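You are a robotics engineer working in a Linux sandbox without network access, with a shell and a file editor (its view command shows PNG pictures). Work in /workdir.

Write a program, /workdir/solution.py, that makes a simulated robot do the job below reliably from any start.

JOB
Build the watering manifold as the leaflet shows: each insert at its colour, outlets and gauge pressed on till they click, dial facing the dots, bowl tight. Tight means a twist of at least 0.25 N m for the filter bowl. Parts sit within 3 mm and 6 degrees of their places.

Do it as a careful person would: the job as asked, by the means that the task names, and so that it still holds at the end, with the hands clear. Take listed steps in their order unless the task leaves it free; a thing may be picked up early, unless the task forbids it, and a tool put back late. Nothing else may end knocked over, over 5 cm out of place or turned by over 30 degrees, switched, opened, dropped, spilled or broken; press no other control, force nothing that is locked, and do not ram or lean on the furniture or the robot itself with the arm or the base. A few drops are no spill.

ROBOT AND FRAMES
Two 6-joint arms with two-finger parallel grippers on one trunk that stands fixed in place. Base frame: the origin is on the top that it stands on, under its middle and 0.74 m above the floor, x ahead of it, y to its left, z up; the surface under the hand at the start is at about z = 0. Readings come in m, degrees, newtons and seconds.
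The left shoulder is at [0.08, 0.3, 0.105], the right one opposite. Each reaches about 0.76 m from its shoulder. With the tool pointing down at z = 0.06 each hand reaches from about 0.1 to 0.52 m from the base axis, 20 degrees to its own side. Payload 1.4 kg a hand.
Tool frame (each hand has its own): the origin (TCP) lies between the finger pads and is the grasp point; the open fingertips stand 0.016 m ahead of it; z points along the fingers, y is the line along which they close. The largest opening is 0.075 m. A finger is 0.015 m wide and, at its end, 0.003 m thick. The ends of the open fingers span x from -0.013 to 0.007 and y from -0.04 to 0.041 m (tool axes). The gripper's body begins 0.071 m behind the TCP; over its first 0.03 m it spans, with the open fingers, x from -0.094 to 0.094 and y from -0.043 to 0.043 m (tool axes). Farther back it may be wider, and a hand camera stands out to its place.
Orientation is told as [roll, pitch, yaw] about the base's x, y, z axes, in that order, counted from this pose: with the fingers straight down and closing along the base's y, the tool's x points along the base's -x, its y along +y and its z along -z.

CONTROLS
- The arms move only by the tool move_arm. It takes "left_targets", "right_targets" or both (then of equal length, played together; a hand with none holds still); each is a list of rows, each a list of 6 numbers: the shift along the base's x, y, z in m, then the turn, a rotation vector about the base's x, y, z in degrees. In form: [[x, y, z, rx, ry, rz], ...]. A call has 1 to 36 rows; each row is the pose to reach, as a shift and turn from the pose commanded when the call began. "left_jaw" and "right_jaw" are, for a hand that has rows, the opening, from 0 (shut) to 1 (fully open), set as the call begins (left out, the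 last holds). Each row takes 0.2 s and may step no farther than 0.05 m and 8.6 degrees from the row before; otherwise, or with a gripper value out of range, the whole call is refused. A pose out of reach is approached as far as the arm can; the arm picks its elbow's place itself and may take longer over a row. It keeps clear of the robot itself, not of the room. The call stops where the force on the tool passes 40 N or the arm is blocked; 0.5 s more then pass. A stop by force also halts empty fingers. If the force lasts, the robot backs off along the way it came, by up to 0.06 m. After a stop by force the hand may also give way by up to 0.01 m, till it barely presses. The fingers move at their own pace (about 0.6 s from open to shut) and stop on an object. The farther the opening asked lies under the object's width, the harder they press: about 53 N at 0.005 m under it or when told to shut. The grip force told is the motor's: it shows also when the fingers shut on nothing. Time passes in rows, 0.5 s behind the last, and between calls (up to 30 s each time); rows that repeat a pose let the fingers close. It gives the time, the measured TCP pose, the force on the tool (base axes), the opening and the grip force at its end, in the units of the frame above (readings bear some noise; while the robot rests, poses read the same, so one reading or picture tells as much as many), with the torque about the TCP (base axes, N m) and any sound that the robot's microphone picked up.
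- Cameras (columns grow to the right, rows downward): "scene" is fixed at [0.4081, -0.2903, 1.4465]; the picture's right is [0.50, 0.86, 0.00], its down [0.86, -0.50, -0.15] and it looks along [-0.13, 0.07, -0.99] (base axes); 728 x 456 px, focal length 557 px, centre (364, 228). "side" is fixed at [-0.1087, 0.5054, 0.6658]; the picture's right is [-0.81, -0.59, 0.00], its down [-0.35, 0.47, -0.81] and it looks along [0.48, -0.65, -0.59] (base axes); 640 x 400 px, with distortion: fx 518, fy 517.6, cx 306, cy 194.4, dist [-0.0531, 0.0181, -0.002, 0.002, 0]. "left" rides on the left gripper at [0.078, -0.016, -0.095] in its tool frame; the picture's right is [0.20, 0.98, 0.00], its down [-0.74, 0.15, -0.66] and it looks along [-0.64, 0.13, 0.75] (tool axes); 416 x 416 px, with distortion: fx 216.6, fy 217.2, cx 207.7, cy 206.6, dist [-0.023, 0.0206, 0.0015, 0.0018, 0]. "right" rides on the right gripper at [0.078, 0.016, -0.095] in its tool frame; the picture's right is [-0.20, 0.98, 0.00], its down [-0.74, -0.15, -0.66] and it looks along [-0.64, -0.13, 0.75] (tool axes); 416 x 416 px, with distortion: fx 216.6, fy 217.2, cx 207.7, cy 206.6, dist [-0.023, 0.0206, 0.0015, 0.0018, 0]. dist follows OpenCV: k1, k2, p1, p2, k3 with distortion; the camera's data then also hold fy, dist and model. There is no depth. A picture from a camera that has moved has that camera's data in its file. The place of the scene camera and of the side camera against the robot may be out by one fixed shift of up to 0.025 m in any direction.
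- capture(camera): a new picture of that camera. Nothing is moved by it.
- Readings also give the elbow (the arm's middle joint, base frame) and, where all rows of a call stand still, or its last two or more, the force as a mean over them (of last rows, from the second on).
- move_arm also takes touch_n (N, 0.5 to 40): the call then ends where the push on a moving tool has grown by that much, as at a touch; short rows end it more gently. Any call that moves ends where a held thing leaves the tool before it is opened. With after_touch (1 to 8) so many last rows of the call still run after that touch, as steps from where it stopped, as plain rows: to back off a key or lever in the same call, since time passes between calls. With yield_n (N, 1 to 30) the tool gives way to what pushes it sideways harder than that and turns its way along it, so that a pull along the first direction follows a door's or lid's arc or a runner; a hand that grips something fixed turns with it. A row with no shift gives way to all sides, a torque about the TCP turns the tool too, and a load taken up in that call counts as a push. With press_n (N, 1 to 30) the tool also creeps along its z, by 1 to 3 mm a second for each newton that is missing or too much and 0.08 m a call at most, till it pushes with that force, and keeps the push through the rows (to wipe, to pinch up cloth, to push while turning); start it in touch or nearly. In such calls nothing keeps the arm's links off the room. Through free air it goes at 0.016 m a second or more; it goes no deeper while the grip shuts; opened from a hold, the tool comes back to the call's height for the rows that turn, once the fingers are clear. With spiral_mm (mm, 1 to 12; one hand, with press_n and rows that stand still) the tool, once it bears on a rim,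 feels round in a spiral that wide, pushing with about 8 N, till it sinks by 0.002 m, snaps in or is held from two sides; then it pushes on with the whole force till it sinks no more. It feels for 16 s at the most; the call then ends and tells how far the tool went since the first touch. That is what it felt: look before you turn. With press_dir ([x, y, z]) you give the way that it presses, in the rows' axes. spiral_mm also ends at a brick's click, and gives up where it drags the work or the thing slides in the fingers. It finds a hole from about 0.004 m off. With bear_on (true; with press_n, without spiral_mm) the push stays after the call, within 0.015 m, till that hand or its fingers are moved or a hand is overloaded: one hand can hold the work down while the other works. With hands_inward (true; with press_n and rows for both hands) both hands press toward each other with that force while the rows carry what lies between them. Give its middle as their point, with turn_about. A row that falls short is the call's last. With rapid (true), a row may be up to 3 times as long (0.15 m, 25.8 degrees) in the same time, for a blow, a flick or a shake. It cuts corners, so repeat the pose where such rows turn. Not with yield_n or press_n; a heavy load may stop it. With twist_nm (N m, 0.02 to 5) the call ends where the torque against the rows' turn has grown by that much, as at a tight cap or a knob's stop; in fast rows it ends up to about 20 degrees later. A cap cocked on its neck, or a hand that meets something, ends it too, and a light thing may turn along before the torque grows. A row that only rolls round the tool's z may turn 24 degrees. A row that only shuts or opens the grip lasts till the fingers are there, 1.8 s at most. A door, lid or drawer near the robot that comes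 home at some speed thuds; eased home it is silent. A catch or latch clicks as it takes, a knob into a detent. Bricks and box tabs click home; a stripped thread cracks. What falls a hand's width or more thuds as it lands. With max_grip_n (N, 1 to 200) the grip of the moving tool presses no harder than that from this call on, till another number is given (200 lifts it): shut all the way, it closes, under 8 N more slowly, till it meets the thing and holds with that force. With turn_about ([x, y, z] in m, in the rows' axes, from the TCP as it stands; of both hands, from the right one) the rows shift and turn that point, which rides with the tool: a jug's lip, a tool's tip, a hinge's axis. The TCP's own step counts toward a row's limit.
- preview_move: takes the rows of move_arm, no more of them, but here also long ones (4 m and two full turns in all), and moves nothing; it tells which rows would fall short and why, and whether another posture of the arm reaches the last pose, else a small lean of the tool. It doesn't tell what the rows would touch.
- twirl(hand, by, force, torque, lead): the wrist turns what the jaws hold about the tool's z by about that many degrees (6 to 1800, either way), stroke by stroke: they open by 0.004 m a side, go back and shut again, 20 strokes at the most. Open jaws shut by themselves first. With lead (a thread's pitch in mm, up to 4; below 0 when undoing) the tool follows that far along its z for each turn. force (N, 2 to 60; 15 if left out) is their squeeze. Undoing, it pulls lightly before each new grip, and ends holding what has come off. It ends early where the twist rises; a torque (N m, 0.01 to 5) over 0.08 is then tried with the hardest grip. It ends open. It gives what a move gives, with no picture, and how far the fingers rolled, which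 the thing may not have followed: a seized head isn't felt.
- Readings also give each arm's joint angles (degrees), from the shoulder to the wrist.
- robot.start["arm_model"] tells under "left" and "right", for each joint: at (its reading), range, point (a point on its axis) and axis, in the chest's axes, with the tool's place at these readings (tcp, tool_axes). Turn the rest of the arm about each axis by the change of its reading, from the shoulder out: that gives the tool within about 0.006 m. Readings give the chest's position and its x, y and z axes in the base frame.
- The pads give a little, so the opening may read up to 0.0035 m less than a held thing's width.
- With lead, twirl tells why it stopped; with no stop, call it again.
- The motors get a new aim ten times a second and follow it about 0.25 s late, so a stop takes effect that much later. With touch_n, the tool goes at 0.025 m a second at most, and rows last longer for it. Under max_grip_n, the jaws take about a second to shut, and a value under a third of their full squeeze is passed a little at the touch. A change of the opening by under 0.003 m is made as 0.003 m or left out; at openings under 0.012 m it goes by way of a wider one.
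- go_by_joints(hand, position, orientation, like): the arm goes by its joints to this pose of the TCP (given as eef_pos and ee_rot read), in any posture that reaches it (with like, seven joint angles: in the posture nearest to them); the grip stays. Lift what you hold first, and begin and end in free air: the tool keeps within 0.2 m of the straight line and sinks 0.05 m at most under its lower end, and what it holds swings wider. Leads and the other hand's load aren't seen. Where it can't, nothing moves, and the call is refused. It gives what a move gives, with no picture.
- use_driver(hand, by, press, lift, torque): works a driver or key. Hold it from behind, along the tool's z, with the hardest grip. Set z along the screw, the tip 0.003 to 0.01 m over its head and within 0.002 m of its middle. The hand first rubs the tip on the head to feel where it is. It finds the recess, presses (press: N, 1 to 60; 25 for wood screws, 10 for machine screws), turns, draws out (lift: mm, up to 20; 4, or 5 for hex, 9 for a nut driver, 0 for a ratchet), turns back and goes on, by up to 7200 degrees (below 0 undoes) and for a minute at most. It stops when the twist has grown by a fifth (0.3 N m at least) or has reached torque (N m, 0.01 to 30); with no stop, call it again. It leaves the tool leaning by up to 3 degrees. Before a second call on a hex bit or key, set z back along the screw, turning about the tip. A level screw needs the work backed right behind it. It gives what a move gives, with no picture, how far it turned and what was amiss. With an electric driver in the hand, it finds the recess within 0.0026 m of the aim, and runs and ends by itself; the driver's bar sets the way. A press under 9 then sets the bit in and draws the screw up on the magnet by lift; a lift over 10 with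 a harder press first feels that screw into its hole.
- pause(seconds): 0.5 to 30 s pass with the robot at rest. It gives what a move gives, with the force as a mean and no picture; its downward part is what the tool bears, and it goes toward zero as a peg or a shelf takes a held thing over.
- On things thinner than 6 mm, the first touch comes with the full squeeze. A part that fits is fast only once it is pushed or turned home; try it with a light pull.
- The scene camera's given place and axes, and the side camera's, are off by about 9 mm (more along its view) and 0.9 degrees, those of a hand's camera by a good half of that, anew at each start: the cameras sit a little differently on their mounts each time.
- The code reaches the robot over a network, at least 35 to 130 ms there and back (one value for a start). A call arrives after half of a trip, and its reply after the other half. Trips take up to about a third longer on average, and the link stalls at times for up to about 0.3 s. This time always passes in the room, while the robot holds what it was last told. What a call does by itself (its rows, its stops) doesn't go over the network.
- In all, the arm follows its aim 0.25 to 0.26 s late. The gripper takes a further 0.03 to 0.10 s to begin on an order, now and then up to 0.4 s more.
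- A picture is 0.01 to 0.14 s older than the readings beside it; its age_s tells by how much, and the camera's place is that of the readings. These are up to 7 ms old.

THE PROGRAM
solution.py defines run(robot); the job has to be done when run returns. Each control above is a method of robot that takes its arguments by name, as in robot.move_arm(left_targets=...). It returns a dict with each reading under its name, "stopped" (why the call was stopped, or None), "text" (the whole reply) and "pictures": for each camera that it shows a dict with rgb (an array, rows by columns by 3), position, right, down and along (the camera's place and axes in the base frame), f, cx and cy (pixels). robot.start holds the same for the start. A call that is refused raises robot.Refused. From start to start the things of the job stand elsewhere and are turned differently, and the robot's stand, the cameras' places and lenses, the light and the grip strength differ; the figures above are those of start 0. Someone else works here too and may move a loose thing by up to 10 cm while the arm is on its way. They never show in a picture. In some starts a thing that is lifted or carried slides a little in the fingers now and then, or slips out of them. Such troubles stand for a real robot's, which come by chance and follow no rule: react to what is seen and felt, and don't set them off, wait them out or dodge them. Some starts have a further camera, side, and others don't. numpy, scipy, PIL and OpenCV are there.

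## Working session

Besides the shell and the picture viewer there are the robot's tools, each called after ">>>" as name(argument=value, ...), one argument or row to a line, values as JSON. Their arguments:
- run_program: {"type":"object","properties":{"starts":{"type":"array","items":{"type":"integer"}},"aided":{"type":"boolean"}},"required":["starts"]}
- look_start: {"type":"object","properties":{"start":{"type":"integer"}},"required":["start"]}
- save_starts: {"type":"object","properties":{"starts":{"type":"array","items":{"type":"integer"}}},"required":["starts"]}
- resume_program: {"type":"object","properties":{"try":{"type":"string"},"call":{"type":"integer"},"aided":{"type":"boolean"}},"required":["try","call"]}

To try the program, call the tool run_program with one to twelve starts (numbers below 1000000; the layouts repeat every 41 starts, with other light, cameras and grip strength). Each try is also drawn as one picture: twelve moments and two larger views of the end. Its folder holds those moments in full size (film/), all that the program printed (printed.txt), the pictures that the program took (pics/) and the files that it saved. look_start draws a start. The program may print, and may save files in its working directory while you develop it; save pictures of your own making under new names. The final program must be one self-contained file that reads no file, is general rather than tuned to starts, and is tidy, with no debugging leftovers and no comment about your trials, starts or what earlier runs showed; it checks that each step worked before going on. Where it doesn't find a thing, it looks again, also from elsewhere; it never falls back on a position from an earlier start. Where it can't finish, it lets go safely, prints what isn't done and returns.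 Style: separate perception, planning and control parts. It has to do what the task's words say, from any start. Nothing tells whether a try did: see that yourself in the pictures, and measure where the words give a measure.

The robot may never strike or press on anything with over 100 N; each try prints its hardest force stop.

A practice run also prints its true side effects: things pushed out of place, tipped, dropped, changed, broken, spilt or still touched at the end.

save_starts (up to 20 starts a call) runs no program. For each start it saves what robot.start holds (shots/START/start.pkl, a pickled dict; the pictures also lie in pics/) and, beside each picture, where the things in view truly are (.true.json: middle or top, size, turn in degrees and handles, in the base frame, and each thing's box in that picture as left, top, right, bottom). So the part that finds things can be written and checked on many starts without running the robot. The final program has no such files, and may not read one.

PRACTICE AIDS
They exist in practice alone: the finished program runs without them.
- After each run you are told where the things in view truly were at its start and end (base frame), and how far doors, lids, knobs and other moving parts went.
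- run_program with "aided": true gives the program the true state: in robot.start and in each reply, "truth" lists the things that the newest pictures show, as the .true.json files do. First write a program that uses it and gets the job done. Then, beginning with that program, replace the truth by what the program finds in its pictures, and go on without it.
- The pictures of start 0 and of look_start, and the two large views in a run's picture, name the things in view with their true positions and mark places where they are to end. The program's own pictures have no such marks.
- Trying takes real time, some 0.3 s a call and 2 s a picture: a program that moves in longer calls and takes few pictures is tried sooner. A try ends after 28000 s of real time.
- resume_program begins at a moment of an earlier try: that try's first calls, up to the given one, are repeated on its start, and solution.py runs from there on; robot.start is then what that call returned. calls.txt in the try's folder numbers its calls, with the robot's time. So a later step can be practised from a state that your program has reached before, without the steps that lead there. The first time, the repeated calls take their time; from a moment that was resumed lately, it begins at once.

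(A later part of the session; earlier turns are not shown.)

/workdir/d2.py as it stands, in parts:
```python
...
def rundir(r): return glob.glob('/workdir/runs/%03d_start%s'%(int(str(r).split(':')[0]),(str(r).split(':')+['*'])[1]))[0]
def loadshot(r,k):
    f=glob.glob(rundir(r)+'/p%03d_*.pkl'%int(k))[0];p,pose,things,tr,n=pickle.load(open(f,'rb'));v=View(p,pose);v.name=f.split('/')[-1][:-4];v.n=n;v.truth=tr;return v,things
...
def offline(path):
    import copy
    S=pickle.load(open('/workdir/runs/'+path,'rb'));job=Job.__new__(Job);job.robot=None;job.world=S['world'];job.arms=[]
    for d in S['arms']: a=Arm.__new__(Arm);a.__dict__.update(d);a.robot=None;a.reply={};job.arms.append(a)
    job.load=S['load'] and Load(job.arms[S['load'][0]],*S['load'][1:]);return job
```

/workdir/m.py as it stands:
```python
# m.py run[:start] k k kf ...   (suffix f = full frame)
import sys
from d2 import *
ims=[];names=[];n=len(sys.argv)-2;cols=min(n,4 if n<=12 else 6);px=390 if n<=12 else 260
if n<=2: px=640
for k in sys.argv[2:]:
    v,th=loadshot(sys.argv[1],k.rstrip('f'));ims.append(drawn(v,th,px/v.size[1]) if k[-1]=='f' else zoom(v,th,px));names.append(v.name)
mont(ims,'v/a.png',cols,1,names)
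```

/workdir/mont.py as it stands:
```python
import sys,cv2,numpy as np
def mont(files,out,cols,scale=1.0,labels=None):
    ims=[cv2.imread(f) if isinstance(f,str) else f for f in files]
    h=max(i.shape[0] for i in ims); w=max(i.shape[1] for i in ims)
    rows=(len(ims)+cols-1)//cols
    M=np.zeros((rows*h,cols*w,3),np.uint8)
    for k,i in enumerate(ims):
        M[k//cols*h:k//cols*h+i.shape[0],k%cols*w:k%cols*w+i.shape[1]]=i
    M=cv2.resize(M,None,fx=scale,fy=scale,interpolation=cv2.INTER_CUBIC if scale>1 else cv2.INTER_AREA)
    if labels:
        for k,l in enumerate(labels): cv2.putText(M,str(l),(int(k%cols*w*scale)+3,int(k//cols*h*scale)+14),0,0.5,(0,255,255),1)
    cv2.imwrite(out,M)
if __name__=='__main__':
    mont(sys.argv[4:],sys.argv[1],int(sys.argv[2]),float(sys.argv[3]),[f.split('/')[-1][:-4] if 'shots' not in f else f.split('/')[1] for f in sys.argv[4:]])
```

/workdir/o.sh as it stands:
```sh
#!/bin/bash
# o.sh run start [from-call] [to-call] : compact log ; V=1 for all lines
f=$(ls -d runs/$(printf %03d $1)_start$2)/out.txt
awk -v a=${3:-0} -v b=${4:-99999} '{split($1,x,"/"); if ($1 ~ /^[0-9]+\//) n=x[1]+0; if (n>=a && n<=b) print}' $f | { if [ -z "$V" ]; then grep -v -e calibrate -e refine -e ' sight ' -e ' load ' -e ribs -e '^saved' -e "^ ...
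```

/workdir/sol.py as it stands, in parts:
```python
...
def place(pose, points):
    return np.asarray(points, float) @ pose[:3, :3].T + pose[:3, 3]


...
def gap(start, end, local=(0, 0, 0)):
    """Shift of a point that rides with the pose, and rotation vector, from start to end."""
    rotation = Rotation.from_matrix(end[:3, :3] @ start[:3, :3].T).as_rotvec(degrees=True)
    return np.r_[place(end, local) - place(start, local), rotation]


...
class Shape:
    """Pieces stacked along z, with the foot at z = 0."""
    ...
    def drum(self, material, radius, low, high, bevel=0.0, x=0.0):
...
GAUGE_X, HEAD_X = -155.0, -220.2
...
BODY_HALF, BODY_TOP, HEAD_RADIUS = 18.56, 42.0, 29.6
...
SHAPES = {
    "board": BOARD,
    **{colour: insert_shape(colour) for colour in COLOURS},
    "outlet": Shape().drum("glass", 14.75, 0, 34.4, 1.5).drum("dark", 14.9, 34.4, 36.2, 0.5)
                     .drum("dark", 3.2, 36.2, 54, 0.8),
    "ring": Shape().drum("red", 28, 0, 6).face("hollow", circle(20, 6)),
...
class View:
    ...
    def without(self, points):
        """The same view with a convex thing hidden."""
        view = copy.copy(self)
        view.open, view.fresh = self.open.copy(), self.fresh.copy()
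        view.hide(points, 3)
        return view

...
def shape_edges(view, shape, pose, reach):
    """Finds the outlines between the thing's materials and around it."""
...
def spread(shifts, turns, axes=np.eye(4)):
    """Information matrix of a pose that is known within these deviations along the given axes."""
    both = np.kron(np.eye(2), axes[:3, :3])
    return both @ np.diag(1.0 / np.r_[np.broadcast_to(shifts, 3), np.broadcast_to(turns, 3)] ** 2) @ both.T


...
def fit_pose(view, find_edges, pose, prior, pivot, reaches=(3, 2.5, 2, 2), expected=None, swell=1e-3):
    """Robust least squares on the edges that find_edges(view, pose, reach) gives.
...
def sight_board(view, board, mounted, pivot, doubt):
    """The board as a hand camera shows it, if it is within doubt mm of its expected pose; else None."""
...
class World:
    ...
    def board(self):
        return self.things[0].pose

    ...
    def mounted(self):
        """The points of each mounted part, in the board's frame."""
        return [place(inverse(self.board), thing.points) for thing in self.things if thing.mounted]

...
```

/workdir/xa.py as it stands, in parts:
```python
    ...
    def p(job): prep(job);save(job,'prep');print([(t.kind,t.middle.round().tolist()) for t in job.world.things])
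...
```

```bash
cd /workdir; cat d2.py; ./o.sh 29 14 | sed -n '/===== gauge/,$p' | grep -v agreement | head -60
```

```text
import pickle,json,time,cv2,numpy as np
from sol import *
from mont import mont
np.set_printoptions(precision=2,suppress=True,linewidth=170)
def gam(im,g=.7): return (255*(np.clip(im,0,255)/255.)**g).astype(np.uint8)
def start(k): return pickle.load(open(f'shots/{k}/start.pkl','rb'))
def truth(k): return json.load(open(f'shots/{k}/pics/000_scene.true.json'))['things']
KIND={'barbed outlet':'outlet','filter screen':'screen','seal ring':'ring','filter bowl':'bowl','pressure gauge':'gauge','insert strip':'strip','tool case':'case','ring rest':'rest','coiled garden hose':'hose',**{c+' flow insert':c for c in COLOURS}}
def overlay(view,items,sc=2,box=None,col=(255,0,255)):
    x0,y0,x1,y1=box or (0,0,*view.size)
    src=gam(view.rgb[...,::-1]*(.75+.25*view.open[...,None]))
    im=cv2.warpAffine(src,np.array([[sc,0,-x0*sc+(sc-1)/2],[0,sc,-y0*sc+(sc-1)/2]],float),(int((x1-x0)*sc),int((y1-y0)*sc)),flags=cv2.INTER_CUBIC)
    for shape,pose in items:
        for p in visible_pieces(shape,pose,view.eye):
            u=(view.project(place(pose,p.points))-[x0,y0]+.5)*sc-.5
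            h=cv2.convexHull(np.clip(u,-3000,3000).astype(np.float32))[:,0];h=np.vstack([h,h[:1]])
            run=np.r_[0,np.cumsum(length(np.diff(h,axis=0)))];s=np.arange(0,min(run[-1],8000),5)
            for a,b in zip(np.interp(s,run,h[:,0]),np.interp(s,run,h[:,1])):
                if 0<=a<im.shape[1]-1 and 0<=b<im.shape[0]-1: im[int(round(b)),int(round(a))]=col
    return im
def crop(view,shape,pose,px=240,items=(),minr=14):
    u=view.project(place(pose,shape.points));c=(u.min(0)+u.max(0))/2;r=max((u.max(0)-u.min(0)).max()*.75,minr)
    im=overlay(view,[(shape,pose),*items],px/(2*r),(c[0]-r,c[1]-r,c[0]+r,c[1]+r));return cv2.resize(im,(px,px))
def caps(run,cam=None):
    L=pickle.load(open(f'runs/{run}/log.pkl','rb'))
    return [(t[2],r['pictures'][t[1]]) for t,r in L if t[0]=='cap' and cam in(None,t[1])]
def told(r,side):
    P=shift(*np.array(r[side+'_eef_pos'])*1000);P[:3,:3]=Rotation.from_euler('xyz',r[side+'_ee_rot'],degrees=True).as_matrix();return P@DOWN
def resting(kind,x,y,yaw,how,z=0):
    S=SHAPES[kind]
    if how=='up': return flat(x,y,yaw,z)
    r=np.abs(S.points[:,1]).max()
    return flat(x,y,yaw,r)@turn(1,90)@turn(2,how if not isinstance(how,str) else 0)@shift(z=-S.middle[2])
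def plot(x,y,t,sc=60,w=300,h=200,line=False,c=None):
    im=np.full((h,w,3),255,np.uint8);x0,x1=np.min(x),np.max(x)+1e-9
    for k in(-1,0,1):cv2.line(im,(0,int(h/2-k*sc)),(w,int(h/2-k*sc)),(180,180,180))
    for yy,col in zip(np.atleast_2d(y),[(200,0,0),(0,0,220),(0,150,0)]):
        P=np.c_[10+(w-20)*(np.array(x)-x0)/(x1-x0),h/2-sc*np.array(yy)].astype(np.int32)
        for p in P: cv2.circle(im,tuple(map(int,p)),2,col,-1)
        if line: cv2.polylines(im,[P],False,col)
    cv2.putText(im,t+' %.1f..%.1f'%(x0,x1),(3,12),0,.4,(0,0,0));cv2.rectangle(im,(0,0),(w-1,h-1),(0,0,0));return im
def robot_hide(v,S,margin=5):
    for side in('left','right'):
        q=solve_joints(side,told_tool(S,side));hide_arm(v,side,q,margin)
import glob
def rundir(r): return glob.glob('/workdir/runs/%03d_start%s'%(int(str(r).split(':')[0]),(str(r).split(':')+['*'])[1]))[0]
def loadshot(r,k):
    f=glob.glob(rundir(r)+'/p%03d_*.pkl'%int(k))[0];p,pose,things,tr,n=pickle.load(open(f,'rb'));v=View(p,pose);v.name=f.split('/')[-1][:-4];v.n=n;v.truth=tr;return v,things
def drawn(v,things,sc,box=None):
    im=overlay(v,[],sc,box);x0,y0=box[:2] if box else(0,0);o=im.copy()
    for t in things:
        if not v.in_front(t.points).all(): continue
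        for p in visible_pieces(t.shape,t.pose,v.eye):
            u=(v.project(place(t.pose,p.points))-[x0,y0]+.5)*sc-.5
            cv2.polylines(o,[(cv2.convexHull(np.clip(u,-3000,3000).astype(np.float32))*16).astype(np.int32)],True,(255,0,255),1,cv2.LINE_AA,4)
    return cv2.addWeighted(im,.5,o,.5,0)
def zoom(v,things,px=380,kind=None):
    t=things[0] if len(things)==1 else min([t for t in things if t.kind in PARTS and v.in_front(t.middle)[0]],key=lambda t:length(v.project(t.middle)-v.centre+(0,70))+1000*(t.kind not in v.name))
    u=v.project(t.points);c=(u.min(0)+u.max(0))/2;r=max((u.max(0)-u.min(0)).max()*.85,30)
    return cv2.resize(drawn(v,things,px/(2*r),(c[0]-r,c[1]-r,c[0]+r,c[1]+r)),(px,px))
def offline(path):
    import copy
    S=pickle.load(open('/workdir/runs/'+path,'rb'));job=Job.__new__(Job);job.robot=None;job.world=S['world'];job.arms=[]
    for d in S['arms']: a=Arm.__new__(Arm);a.__dict__.update(d);a.robot=None;a.reply={};job.arms.append(a)
    job.load=S['load'] and Load(job.arms[S['load'][0]],*S['load'][1:]);return job
920/1315s ===== gauge
924/1328s dial -0.975 0.0039959494
924/1328s dial -0.975 0.0040420108
924/1328s fetch [296.2 210.3 9.6] 90.1 13.1 ((l 54 0) (r -12 0)) [-35.4 0 39.] 51
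928/1335s pregrasp [-0.8 -1 -0.4 0.4 -0.6 1.2] 103 0.831
931/1338s reached [0 0.] [-0.3 0 -0.2 -0.1 0 0.1] [-0.5 -0.1 0.8]
932/1340s gripped 42.6
935/1342s deliver 11.6 ((l 56 0) (r -12 0))
954/1362s lowered [0 -5.6 15.9] [0 1.2 4.3]
957/1363s fastened [0.9 -7 15.6]
gauge: it doesn't go in
957/1363s SETBACK it doesn't go in
958/1365s deliver 11.6 ((l 52 0) (r -12 0))
972/1377s lowered [-1.5 -0.8 5.3] [-0.4 3.2 4.5]
975/1379s fastened [-0.2 0.2 4.5]
977/1381s fetch [231.4 37.3 78.3] 0 2.97 ((r -12 0)) [8.4 0 54.] 33
983/1393s pregrasp [0.4 0 2.1 -0.4 0.1 -0.1] 73.8 0.807
991/1400s reached [0 0.] [-1.4 1.8 -3 -1.4 -0.5 -2.6] [-1 -0.3 -0.8]
992/1401s gripped 19.3
995/1404s deliver 2.49 ((r -13 0))
1014/1420s lowered [-1.3 0.9 5.1] [-1.1 -0.1 3.]
1017/1423s push 16 [-2 0 3.6] 0.462 [0.4 -3.1 17.8]
1018/1424s push 22 [-2 -1 2.3] 0.572 [0.6 -1.6 23.2]
1019/1426s push 28 [-2.9 -2.6 -2.9] 1.35 [0.2 -2.2 26.2]
1020/1427s push 34 [-3 -2.6 -3.8] 1.42 [1.9 -0.5 36.3]
1023/1429s fastened [-1.5 0.2 5.1]
1030/1438s dial 0.575 0.030851075
1030/1438s verify gauge [1.7 -1.8 -5 -3.2 -3 28.5] 33 0.266 ((gauge [227 38 75.] 75 26))
1033/1442s dial 0.593 0.050810218
1033/1442s verify gauge [-2.1 2.4 -6.8 4.8 0.3 72.] 34 0.288 ((gauge [227 38 75.] 75 26))
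gauge: it isn't seen in its place
1033/1442s SETBACK it isn't seen in its place
1039/1449s dial 0.532 0.017785221
1039/1449s verify gauge [-0.2 0.5 0.9 0.8 0.2 13.9] 20 0.161 ((gauge [227 38 75.] 75 26))
1042/1453s dial 0.595 0.05148284
1042/1453s verify gauge [-3.7 1.8 -6.6 4.8 2.4 70.6] 35 0.294 ((gauge [227 38 75.] 75 26))
1087/1546s dial 0.464 0.0053440747
1087/1546s dial 0.408 0.005673057
1087/1546s dial -0.672 0.0058107204
1090/1549s dial 0.423 0.005053687
1090/1549s dial 0.401 0.0050961366
1090/1549s dial -0.673 0.005704452
gauge: it isn't where it was seen
1090/1549s SETBACK it isn't where it was seen
1103/1575s dial 0.512 0.006104462
1103/1575s dial 0.427 0.0051439763
1103/1575s dial -0.663 0.0050022597
1106/1579s dial 0.465 0.005195366
1106/1579s dial 0.424 0.004806481
1106/1579s dial -0.663 0.006416511
gauge: it isn't where it was seen
1106/1579s SETBACK it isn't where it was seen
1120/1609s dial 0.473 0.0052766358
1120/1609s dial 0.401 0.004517427
1120/1609s dial -0.675 0.00570575
1123/1612s dial 0.44 0.005882669
1123/1612s dial -0.688 0.0054033524
gauge: it isn't where it was seen
1123/1612s SETBACK it isn't where it was seen
1139/1644s dial 0.446 0.005952489
```

```bash
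cd /workdir; V=1 ./o.sh 29 14 975 1033 | grep -v agreement; ls runs/029_start14/p1[2-5]*.jpg | xargs -n1 basename | tr '\n' ' '
```

```text
975/1379s load [-1.4 -0.2 0.4 0.3 1.1 1.4] 70.1 0.746 42.8
975/1379s sight (56 0.778 [-0.4 -1 -0.4 0.2 0.3 -0.4])
975/1379s fastened [-0.2 0.2 4.5]
977/1381s fetch [231.4 37.3 78.3] 0 2.97 ((r -12 0)) [8.4 0 54.] 33
983/1393s pregrasp [0.4 0 2.1 -0.4 0.1 -0.1] 73.8 0.807
991/1400s reached [0 0.] [-1.4 1.8 -3 -1.4 -0.5 -2.6] [-1 -0.3 -0.8]
992/1401s gripped 19.3
995/1404s load [0.7 0.2 -0.8 1.2 0.2 1.3] 79.6 0.721 19.3
995/1404s deliver 2.49 ((r -13 0))
998/1407s load [0.4 0.1 -0.7 1.7 0.1 1.1] 69 0.673 19.3
998/1407s sight (30 0.652 [-0.3 0.4 0.6 0 0.1 0.1])
1001/1409s load [0.2 0.1 -0.6 1.7 -0.6 1.1] 65.2 0.627 19.3
1001/1409s sight (35 0.714 [0 -0.4 0.2 0 0.2 -0.])
1005/1412s load [-3.2 -1 9.3 -1.7 3 1.4] 49.1 0.45 19.3
1005/1412s sight (32 0.744 [0 0.2 0.2 0 0 0.])
1010/1416s aligned [0.2 0.1 -0.6 0.1 0 -0.4]
1014/1420s lowered [-1.3 0.9 5.1] [-1.1 -0.1 3.]
1015/1421s push 5 [-1.4 0.4 4.8] 0.293 [0.4 0.2 8.3]
1016/1422s push 10 [-1.7 0.2 4.] 0.361 [0.9 0.6 12.2]
1017/1423s push 16 [-2 0 3.6] 0.462 [0.4 -3.1 17.8]
1018/1424s push 22 [-2 -1 2.3] 0.572 [0.6 -1.6 23.2]
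1019/1426s push 28 [-2.9 -2.6 -2.9] 1.35 [0.2 -2.2 26.2]
1020/1427s push 34 [-3 -2.6 -3.8] 1.42 [1.9 -0.5 36.3]
1023/1429s load [-0.1 -0.1 0.1 0.1 0.1 -0.] 44.4 0.399 19.3
1023/1429s sight (28 0.636 [0 0.5 0.1 0.1 -0.1 0.])
1023/1429s fastened [-1.5 0.2 5.1]
1030/1438s sight (195 1 [-0.5 -0.1 1.2 0.3 0.3 0.2])
1030/1438s dial 0.575 0.030851075
1030/1438s verify gauge [1.7 -1.8 -5 -3.2 -3 28.5] 33 0.266 ((gauge [227 38 75.] 75 26))
1033/1442s sight (69 0.986 [-0.3 -0.5 1.3 0.6 -0.2 -0.])
1033/1442s dial 0.593 0.050810218
1033/1442s verify gauge [-2.1 2.4 -6.8 4.8 0.3 72.] 34 0.288 ((gauge [227 38 75.] 75 26))
gauge: it isn't seen in its place
1033/1442s SETBACK it isn't seen in its place
p120_load.jpg p121_load.jpg p122_load.jpg p123_load.jpg p124_load.jpg p125_verify.jpg p126_inspect_gauge.jpg p127_pregrasp.jpg p128_load.jpg p129_load.jpg p130_load.jpg p131_load.jpg p132_load.jpg p133_load.jpg p134_load.jpg p135_load.jpg p136_load.jpg p137_pregrasp.jpg p138_load.jpg p139_load.jpg p140_load.jpg p141_load.jpg p142_load.jpg p143_verify.jpg p144_verify.jpg p145_verify.jpg p146_verify.jpg p147_survey.jpg p148_survey.jpg p149_search_gauge.jpg p150_search_gauge.jpg p151_search_gauge.jpg p152_search_gauge.jpg p153_search_gauge.jpg p154_search_gauge.jpg p155_search_gauge.jpg p156_search_gauge.jpg p157_search_gauge.jpg p158_search_gauge.jpg p159_inspect_gauge.jpg 
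```

```bash
cd /workdir; ./py m.py 29:14 136 137 138 139 140 141 142 143
```

```text
(no output)
```

View /workdir/v/a.png

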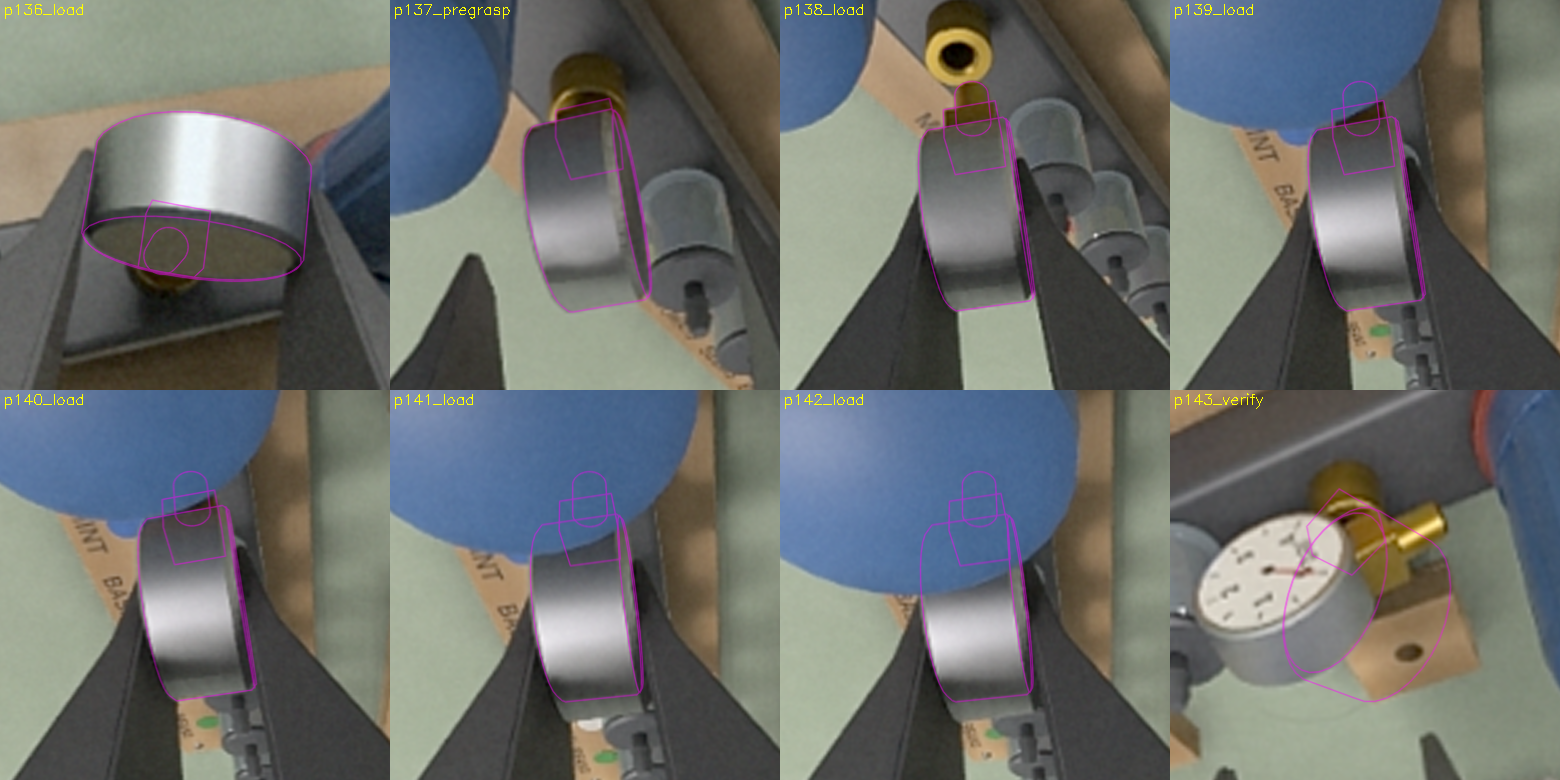

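```bash
cd /workdir; ./o.sh 29 22 160 235 | grep -v agreement;  echo; ./o.sh 29 26 60 110 | grep -v agreement; echo; ./o.sh 29 7 870 945 | grep -v agreement; grep -a -h -o "'heard': '[a-z ]*'" runs/02[89]_*/out.txt | sort | uniq -c; grep -a -h "  # " runs/02[89]_*/out.txt | grep -v heard | cut -c1-250
```

```text
160/218s lowered [-0.1 0.3 10.7] [0.8 -0.2 3.]
163/222s push 16 [-0.3 0.3 2.2] 1.33 [-0.2 0.5 16.]
164/223s push 22 [-0.1 0.2 -0.6] 1.63 [0.2 0.6 23.1]
165/224s push 28 [-0.3 -0.9 -3.7] 2.31 [-1.4 1.1 28.]
168/226s fastened [-0.5 -0.9 1.3]
172/230s verify red insert [-0.2 0.2 0.3 0.3 0.3 -6.4] 44 0.978 ((insert [342 -375 58.] 0 24))
172/230s ===== white insert
176/240s dial 0.755 0.0022289413
176/240s dial 0.858 0.0016081402
176/240s dial 0.723 0.0013063351
176/240s dial 0.894 0.008242042
white insert: it isn't where it was seen
179/246s SETBACK it isn't where it was seen
186/266s dial 0.829 0.0016215049
186/266s dial 0.861 0.0018904611
186/266s dial 0.838 0.0017138107
190/271s dial 0.676 0.016667407
190/271s dial 0.64 0.003099715
white insert: it isn't where it was seen
190/271s SETBACK it isn't where it was seen
197/294s dial -0.832 0.004381205
200/302s dial -0.814 0.0010922122
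200/302s dial -0.814 0.0010902169
200/302s cross [488.2 -317.2 13.9] 0 False 0.889 0.729 4.64
200/302s cross [490.2 -319.7 8.5] 90 False 0.603 0.333 8.45
200/302s cross [490.9 -320.6 14.] 180 False 0.481 0.804 3.43
200/302s cross [487.1 -315.9 13.7] 40 False 0.484 0.58 1.55
200/302s cross [488.2 -317.2 13.9] 0 False 0.909 0.735 4.32
200/302s fetch [488.2 -317.2 13.9] 0.0384 2.78 ((r 0 0)) [1 0 36.5] 30
205/313s pregrasp [-0.5 -2.2 -0.5 0 0 0.5] 17 0.347
white insert: it isn't where it was seen
205/313s SETBACK it isn't where it was seen
209/321s dial -0.92 0.0008351424
209/321s dial -0.92 0.00083120127
212/329s dial -0.635 0.0012075866
212/329s dial -0.633 0.0011923704
212/329s cross [488.4 -318.1 14.] 0 False 0.904 0.904 0.192
212/329s cross [490.3 -322.6 14.] 180 False 0.562 0.532 0.179
212/329s cross [488.9 -318.8 8.5] 90 False 0.491 0.509 0.126
212/329s cross [490.7 -324 13.8] 40 False 0.619 0.7 0.357
212/329s cross [488.4 -318.1 13.9] 0 False 0.868 0.885 0.177
212/329s fetch [488.4 -318.1 14.] 0.0253 2.76 ((r 0 0)) [1 0 36.5] 30
217/336s pregrasp [-1 -2.6 -0.7 0 0 -0.2] 30 0.612
220/340s reached [0 0.] [0.2 0.5 0 0.1 0.1 -0.1] [4.8 0.2 2.9]
221/341s gripped 15.4
224/343s deliver 2.23 ((r 0 0))

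61/99s lowered [-0.2 0.7 10.] [0.1 0.5 4.4]
64/102s push 16 [0.7 -3 2.2] 1.09 [0.4 0.5 14.7]
65/104s push 22 [1.4 -5.7 -4.2] 1.77 [-0.6 0.1 20.4]
66/105s push 28 [1.5 -7.6 -7.3] 2.18 [0 -0.6 26.7]
69/107s fastened [0.1 -0.4 0.3]
73/110s verify blue insert [0.2 0 0.1 0.1 -0.7 2.3] 45 0.865 ((insert [342 -175 58.] 1 -2))
73/110s ===== yellow insert
76/116s dial -0.626 0.027549418
76/116s dial 0.595 0.03403645
76/116s dial -0.626 0.027549418
76/116s dial 0.595 0.03403645
80/126s dial -0.51 0.00814673
80/126s dial -0.51 0.00814673
80/126s cross [480.8 -220.4 14.] 0 False 0.891 0.882 2.51
80/126s cross [483.8 -218.3 8.5] 90 False 0.643 0.153 0.324
80/126s cross [479.9 -221.1 13.7] 40 False 0.443 0.431 1.56
80/126s cross [484.3 -217.9 14.] 180 False 0.509 0.92 4.92
80/126s cross [480.8 -220.4 13.9] 0 False 0.873 0.939 2.5
80/126s fetch [480.8 -220.4 13.9] 0.0896 2.68 ((r -12 0)) [6 0 36.] 30
84/135s pregrasp [0 0 0 0 0 0.] 0 0
yellow insert: it isn't where it was seen
84/135s SETBACK it isn't where it was seen
88/140s dial 0.572 0.007771945
88/140s dial -0.632 0.029921109
88/140s dial 0.427 0.012522353
88/140s dial 0.544 0.007951984
92/149s cross [518.4 -147.3 8.4] 90 False 0.967 0.9 1.43
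92/149s cross [515.4 -144.6 13.7] 40 False 0.518 0.476 7.78
92/149s fetch [518.4 -147.3 8.4] 90 9.14 ((r -110 90) (r 46 0)) [20.7 0 5.3] 30
96/159s pregrasp [-0.5 1 -0.7 -0.3 0.2 0.6] 58 0.951
100/163s reached [0 0.] [-0.2 -0.3 1.3 0 0.2 -0.2] [-1.9 -1 0.]
101/164s gripped 15.8
104/166s deliver 8.92 ((r -111 90) (r 46 0))

881/1152s lowered [0.9 0.9 1.7] [-4.4 -3.9 7.2]
884/1154s fastened [1.5 0.8 2.7]
886/1156s fetch [329 -119.2 78.3] 0 4.13 ((r -24 0)) [17.3 0 51.1] 33
891/1165s pregrasp [-0.4 -2.1 0.8 0 0 -3.7] 40 0.816
 # 892 move_arm {'right hand out of reach, approached as far as the arm can': 'row 1 (row 1: joint 6 at its end (1 is at the shoulder); short by 0.004 m and 2.0 degrees)'
gauge: the right arm fell short
892/1166s SETBACK the right arm fell short
900/1178s dial 0.58 0.008952387
900/1178s dial -0.748 0.006787109
900/1178s dial 0.581 0.0106357755
900/1178s dial -0.75 0.007793144
900/1178s dial -0.567 0.0047524744
900/1178s dial -0.567 0.0047524744
900/1178s dial 0.58 0.008952387
900/1178s dial -0.748 0.006787109
900/1178s dial 0.581 0.0106357755
900/1178s dial -0.75 0.007793144
900/1178s dial -0.567 0.0047524744
900/1178s dial -0.567 0.0047524744
900/1178s fetch [330 -118 79.2] 0.025 8.47 ((r 0 0) (r -24 0)) [-1 0 55.] 33
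905/1188s pregrasp [-1.3 1.1 -0.2 -0.3 0.8 2.] 61 0.5
907/1191s reached [0 0.] [-0.4 -0.1 -0.2 -0.6 0.1 -0.5] [1.4 -0.3 1.4]
908/1192s gripped 19
911/1194s deliver 8.08 ((r 0 0) (r -24 0))
932/1215s lowered [0 0.6 0.2] [0.8 1.2 5.1]
935/1217s fastened [1.8 -7.9 -0.1]
937/1219s fetch [328.8 -119.1 78.3] 0 3.1 ((r -24 0)) [17.3 0 51.1] 33
942/1225s pregrasp [1.5 0.7 0.3 -0.1 0 -0.] 72 0.649
945/1228s reached [0 0.] [0.5 0.5 -1.6 0.1 -0.2 0.] [0.6 0.5 0.4]
    137 'heard': 'snap'
      1 'heard': 'thud'
    # 1003 move_arm {'stopped': 'stopped in row 3 (left hand): the arm was blocked; the commanded pose is now the measured one'}
    # 675 move_arm {'right hand out of reach, approached as far as the arm can': "row 2 (row 2: the arm would meet the robot's body; short by 0.004 m and 0.0 degrees)"}
    # 185 move_arm {'stopped': 'stopped in row 3 (right hand): the arm was blocked; the commanded pose is now the measured one'}
    # 213 move_arm {'stopped': 'stopped in row 3 (right hand): the arm was blocked; the commanded pose is now the measured one'}
    # 267 move_arm {'stopped': 'stopped in row 3 (right hand): the arm was blocked; the commanded pose is now the measured one'}
    # 293 move_arm {'stopped': 'stopped in row 3 (right hand): the arm was blocked; the commanded pose is now the measured one'}
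    # 982 move_arm {'right hand out of reach, approached as far as the arm can': "row 2 (row 2: the arm would meet the robot's body; short by 0.007 m and 1.0 degrees)"}
    # 190 move_arm {'stopped': 'stopped in row 3 (right hand): the arm was blocked; the commanded pose is now the measured one'}
    # 239 move_arm {'stopped': 'stopped in row 3 (right hand): the arm was blocked; the commanded pose is now the measured one'}
    # 290 move_arm {'stopped': 'stopped in row 3 (right hand): the arm was blocked; the commanded pose is now the measured one'}
    # 307 move_arm {'stopped': 'stopped in row 3 (right hand): the arm was blocked; the commanded pose is now the measured one'}
    # 896 move_arm {'stopped': 'stopped in row 1 (right hand): the force on the tool passed its limit at 40 N (the readings are from after the stop); the commanded pose is now the measured one'}
    # 484 move_arm {'right hand out of reach, approached as far as the arm can': "row 3 (row 3: the arm would meet the robot's body; short by 0.004 m and 1.0 degrees)"}
    # 421 move_arm {'stopped': 'stopped in row 3 (right hand): the arm was blocked; the commanded pose is now the measured one', 'right hand out of reach, approached as far as the arm can': "row 2 (row 2: the arm would meet the robot's body; short by
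    # 892 move_arm {'right hand out of reach, approached as far as the arm can': 'row 1 (row 1: joint 6 at its end (1 is at the shoulder); short by 0.004 m and 2.0 degrees)'}
```

```bash
cd /workdir; ls runs/029_start22/p0[23]*.jpg | xargs -n1 basename | tr '\n' ' '; ./py m.py 29:22 24f 25f 26f 27f 28f 29f 30f 31f 32f 33f 34f 35f
```

```text
p020_verify.jpg p021_inspect_red.jpg p022_inspect_red.jpg p023_pregrasp.jpg p024_load.jpg p025_load.jpg p026_load.jpg p027_load.jpg p028_load.jpg p029_verify.jpg p030_inspect_white.jpg p031_inspect_white.jpg p032_survey.jpg p033_inspect_white.jpg p034_inspect_white.jpg p035_survey.jpg p036_inspect_white.jpg p037_inspect_white.jpg p038_pregrasp.jpg p039_inspect_white.jpg 
```

View /workdir/v/a.png

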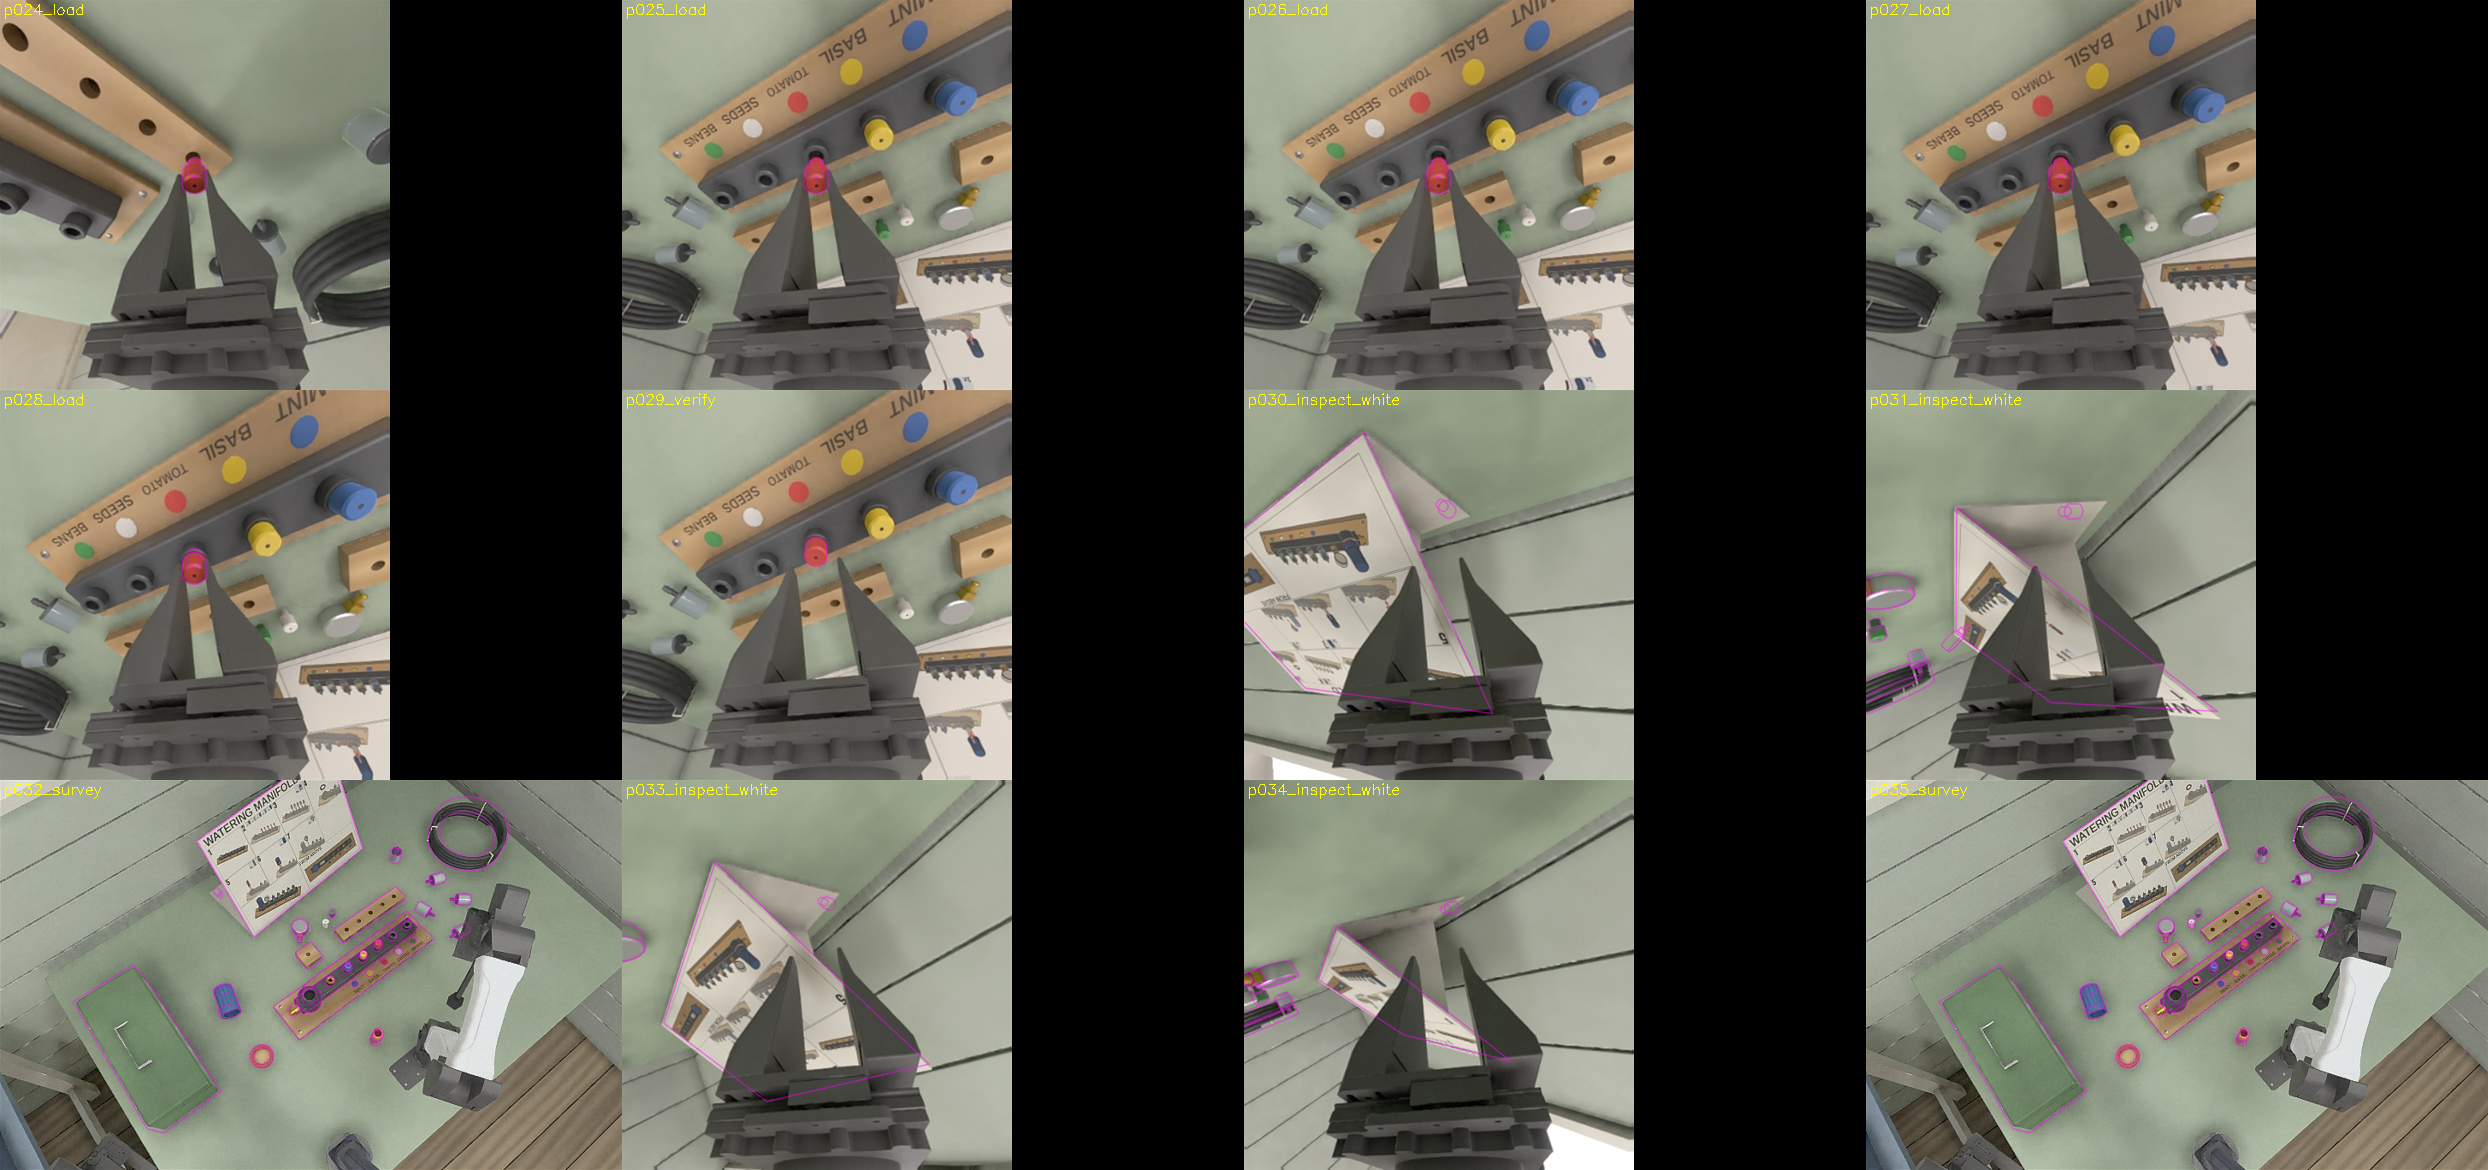

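```bash
cd /workdir; ./py m.py 29:22 36 37 38 39 40 41 38f 41f
```

```text
(no output)
```

View /workdir/v/a.png

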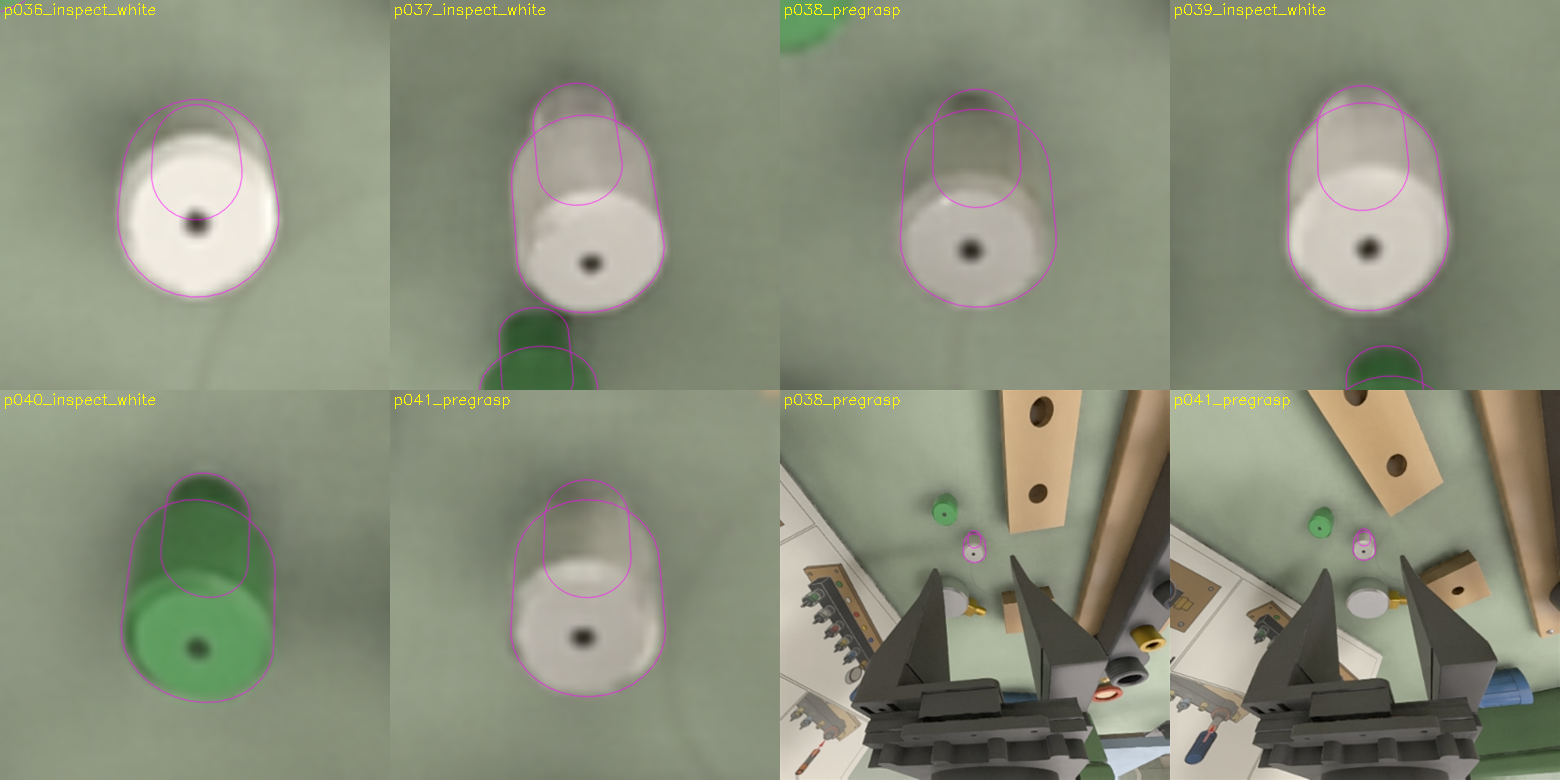

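```bash
cd /workdir; cat > t24.py <<'E'
from d2 import *
import re,sys
def landmarks(bowl=True):
    s=Shape().drum("brass", 10.8, BODY_TOP, 56.65,0.5, x=GAUGE_X)
    if bowl: s.pieces+= [replace(p,points=p.points+(HEAD_X,0,48),level=p.level+48) for p in SHAPES['bowl'].pieces]
    return s
ims=[];names=[]
for st in (19,22,25,3,30,36,37,7,0,14,26,5):
    job=offline('029_start%d/state_filter_bowl.pkl'%st);board=job.world.board
    log=open(rundir('29:%d'%st)+'/out.txt').read();log=log[log.index('===== gauge'):]
    low=[(int(m[1]),m[2]) for m in re.finditer(r'(\d+)/\d+s lowered (\[[^]]*\])',log)]
    shots=[]
    for f in sorted(glob.glob(rundir('29:%d'%st)+'/p1*_load.pkl'))+sorted(glob.glob(rundir('29:%d'%st)+'/p09*_load.pkl')):
        v,th=loadshot('29:%d'%st,f.split('/')[-1][1:4])
        if th[0].kind=='gauge': shots.append((v,th))
    for n,txt in low:
        v,th=[s for s in shots if s[0].n<n][-1]
        tool=None
        vv=v.without(th[0].points)
        piv=(GAUGE_X,0,56)
        fb=sight_board(vv,board,job.world.mounted(),place(board,piv),2.5)
        out='%2d %4d low%-22s'%(st,n,txt)+(' board %s'%(gap(board,fb.pose,piv)[:3]@board[:3,:3]).round(1) if fb else ' board None          ')
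        for b in (False,True):
            S=landmarks(b);f=fit_pose(vv,lambda s,p,r:shape_edges(s,S,p,r),board,spread(2.5,0.5),piv,(4,3,2,2),swell=0.4)
            out+='  | %s %d %.2f'%((gap(board,f.pose,piv)[:3]@board[:3,:3]).round(1),f.support,f.share)
        print(out)
E
./py t24.py
```

```text
19  882 low[-0.5  0.6 11.8]       board None            | [-1.3  0.6 -0.8] 49 0.91  | [-1.1 -0.5 -0.2] 190 0.80
19  901 low[-0.8  1.7 12. ]       board None            | [-1.   0.7 -0.8] 49 0.89  | [-0.6 -0.6 -0.1] 194 0.81
19  924 low[-0.7  1.7  2.4]       board None            | [-1.5  0.9 -0.9] 50 0.86  | [-1.  -0.8  0. ] 207 0.85
19  960 low[-2.2 -0.3  7.3]       board [-1.2 -0.4 -0. ]  | [-0.6 -0.2  0.4] 20 0.48  | [-1.  -0.2 -0.3] 67 0.51
22  836 low[ 0.1  0.9 11. ]       board None            | [-0.5  1.  -0.5] 46 0.90  | [-0.5  0.8 -0.4] 193 0.84
22  858 low[-3.   3.8 -0.3]       board [ 2.3 -2.5  2.9]  | [-0.3  1.  -0.5] 46 0.92  | [-0.4  0.7 -0.4] 199 0.87
22  889 low[ 1.8 -0.4 11.9]       board [ 0.2  0.7 -0. ]  | [ 0.1  0.8 -0.9] 30 0.88  | [ 0.1  0.8 -0.7] 69 0.51
22  921 low[-3.7 -0.7 -2.4]       board [-0.4  0.4  0.1]  | [0.8 1.2 1.6] 22 0.56  | [-0.6  0.9 -0.6] 57 0.43
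22 1007 low[-1.2  1.8  2. ]       board None            | [-0.3  0.9 -0.5] 45 0.87  | [-0.4  0.6 -0.3] 198 0.86
22 1038 low[ 0.9 -0.3  3.3]       board [-0.7  0.5 -0.4]  | [-0.1  0.5 -0.3] 25 0.62  | [-0.4  0.5 -0.7] 75 0.58
25  908 low[-0.2  0.3 11.5]       board None            | [-0.6  0.5 -0.9] 46 0.90  | [-0.1 -1.  -0.2] 201 0.86
25  926 low[ 0.2  1.7 12.5]       board None            | [-0.6  0.7 -1. ] 44 0.88  | [-0.2 -0.6 -0.4] 205 0.88
25  951 low[-0.3  0.6  1.8]       board None            | [-0.6  0.6 -1.4] 46 0.84  | [-0.1 -0.9 -0.7] 209 0.88
25  984 low[-2.  -0.5  0.6]       board [-1.1 -0.3  0.6]  | [-1.  -0.1  1. ] 15 0.39  | [-0.8  0.   0.2] 61 0.49
 3  982 low[-2.3  1.8 13.6]       board None            | [ 1.3 -1.2  0.8] 27 0.46  | [ 1.2 -1.1  0.8] 80 0.60
 3 1031 low[0.2 1.2 1.2]          board None            | [ 0.2  0.6 -1.6] 50 0.89  | [ 0.8 -1.4 -0.7] 200 0.82
 3 1066 low[-0.1  1.7 13.7]       board [-0.2  0.1 -0.2]  | [-0.2  0.1 -0.7] 32 0.78  | [ 0.1  0.2 -0.4] 78 0.59
 3 1089 low[-1.4 -0.7  2. ]       board [-0.4 -0.4 -0.3]  | [-0.1 -0.3 -0.7] 27 0.66  | [-0.  -0.3 -0.7] 73 0.55
30  891 low[-1.8  0.2 -0.4]       board [-0.2 -0.3  1.2]  | [ 0.5 -0.5  0.4] 24 0.38  | [ 0.2 -0.5  0.3] 67 0.61
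30  922 low[-1.  -0.8 11.7]       board [-0.6  0.2  0.1]  | [-0.1  0.3  0.2] 25 0.57  | [-0.3  0.3 -0.2] 72 0.51
36 1046 low[-1.5  1.8  0.1]       board [ 0.7 -0.8  2.4]  | [ 0.2  1.4 -0.5] 45 0.88  | [0.2 0.6 0.1] 196 0.85
36 1078 low[-0.7  0.3  0.9]       board [-0.8  0.5  0.4]  | [-0.4  0.5  0.2] 28 0.70  | [-0.4  0.5  0. ] 87 0.65
37  836 low[-1.6  0.   2.6]       board [-1.2 -0.2 -0.1]  | [0.5 0.1 0.3] 27 0.50  | [0.4 0.1 0.2] 77 0.64
37  870 low[ 2.9  0.6 13.6]       board [-0.8 -0.1  0.1]  | [-1.1 -0.3 -0.2] 25 0.66  | [-1.  -0.4 -0.1] 74 0.58
37  892 low[-1.2  0.  11.7]       board [-1.3 -0.4  0.3]  | [-0.9 -0.4  0.3] 20 0.53  | [-1.  -0.4  0.1] 72 0.56
 7  881 low[0.9 0.9 1.7]          board None            | [ 0.5  1.2 -0.6] 47 0.90  | [ 0.6  0.4 -0.1] 194 0.83
 7  932 low[0.  0.6 0.2]          board [0.1 0.2 0.2]  | [ 0.1  0.4 -0.6] 20 0.83  | [-0.1  0.2 -0.7] 174 0.86
 7  969 low[ 0.5 -0.7  2.5]       board [-0.2  0.3  0.2]  | [-0.3  0.5  0.5] 17 0.42  | [-0.1  0.5  0.2] 63 0.50
 0  928 low[-1.3  1.1  1.9]       board None            | [-0.5  1.7 -1. ] 37 0.73  | [-0.9 -0.  -0.4] 121 0.50
14  954 low[-0.  -5.6 15.9]       board None            | [-0.1 -0.1 -0.1] 8 0.62  | [-0.3  0.6 -1.1] 108 0.63
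14  972 low[-1.5 -0.8  5.3]       board None            | [-0.1  0.7 -0.1] 11 0.79  | [-0.2  0.8 -1.5] 107 0.65
14 1014 low[-1.3  0.9  5.1]       board None            | [0. 0. 0.] 0 0.00  | [0.4 0.  0.2] 98 0.80
26  899 low[-0.2 -0.6 11.8]       board [-1.5 -0.2  0.3]  | [-1.2 -0.2  0.1] 29 0.69  | [-0.9 -0.3  0.3] 75 0.56
 5  859 low[-0.5 -0.3  1.1]       board [ 0.1 -0.4  0.6]  | [ 4.1 -0.9  1.9] 7 0.35  | [ 0.3 -0.5  0.5] 148 0.76
 5  892 low[ 0.3 -1.   1.3]       board None            | [4.1 1.2 1.8] 9 0.53  | [ 0.2 -0.7  0.2] 144 0.77
```

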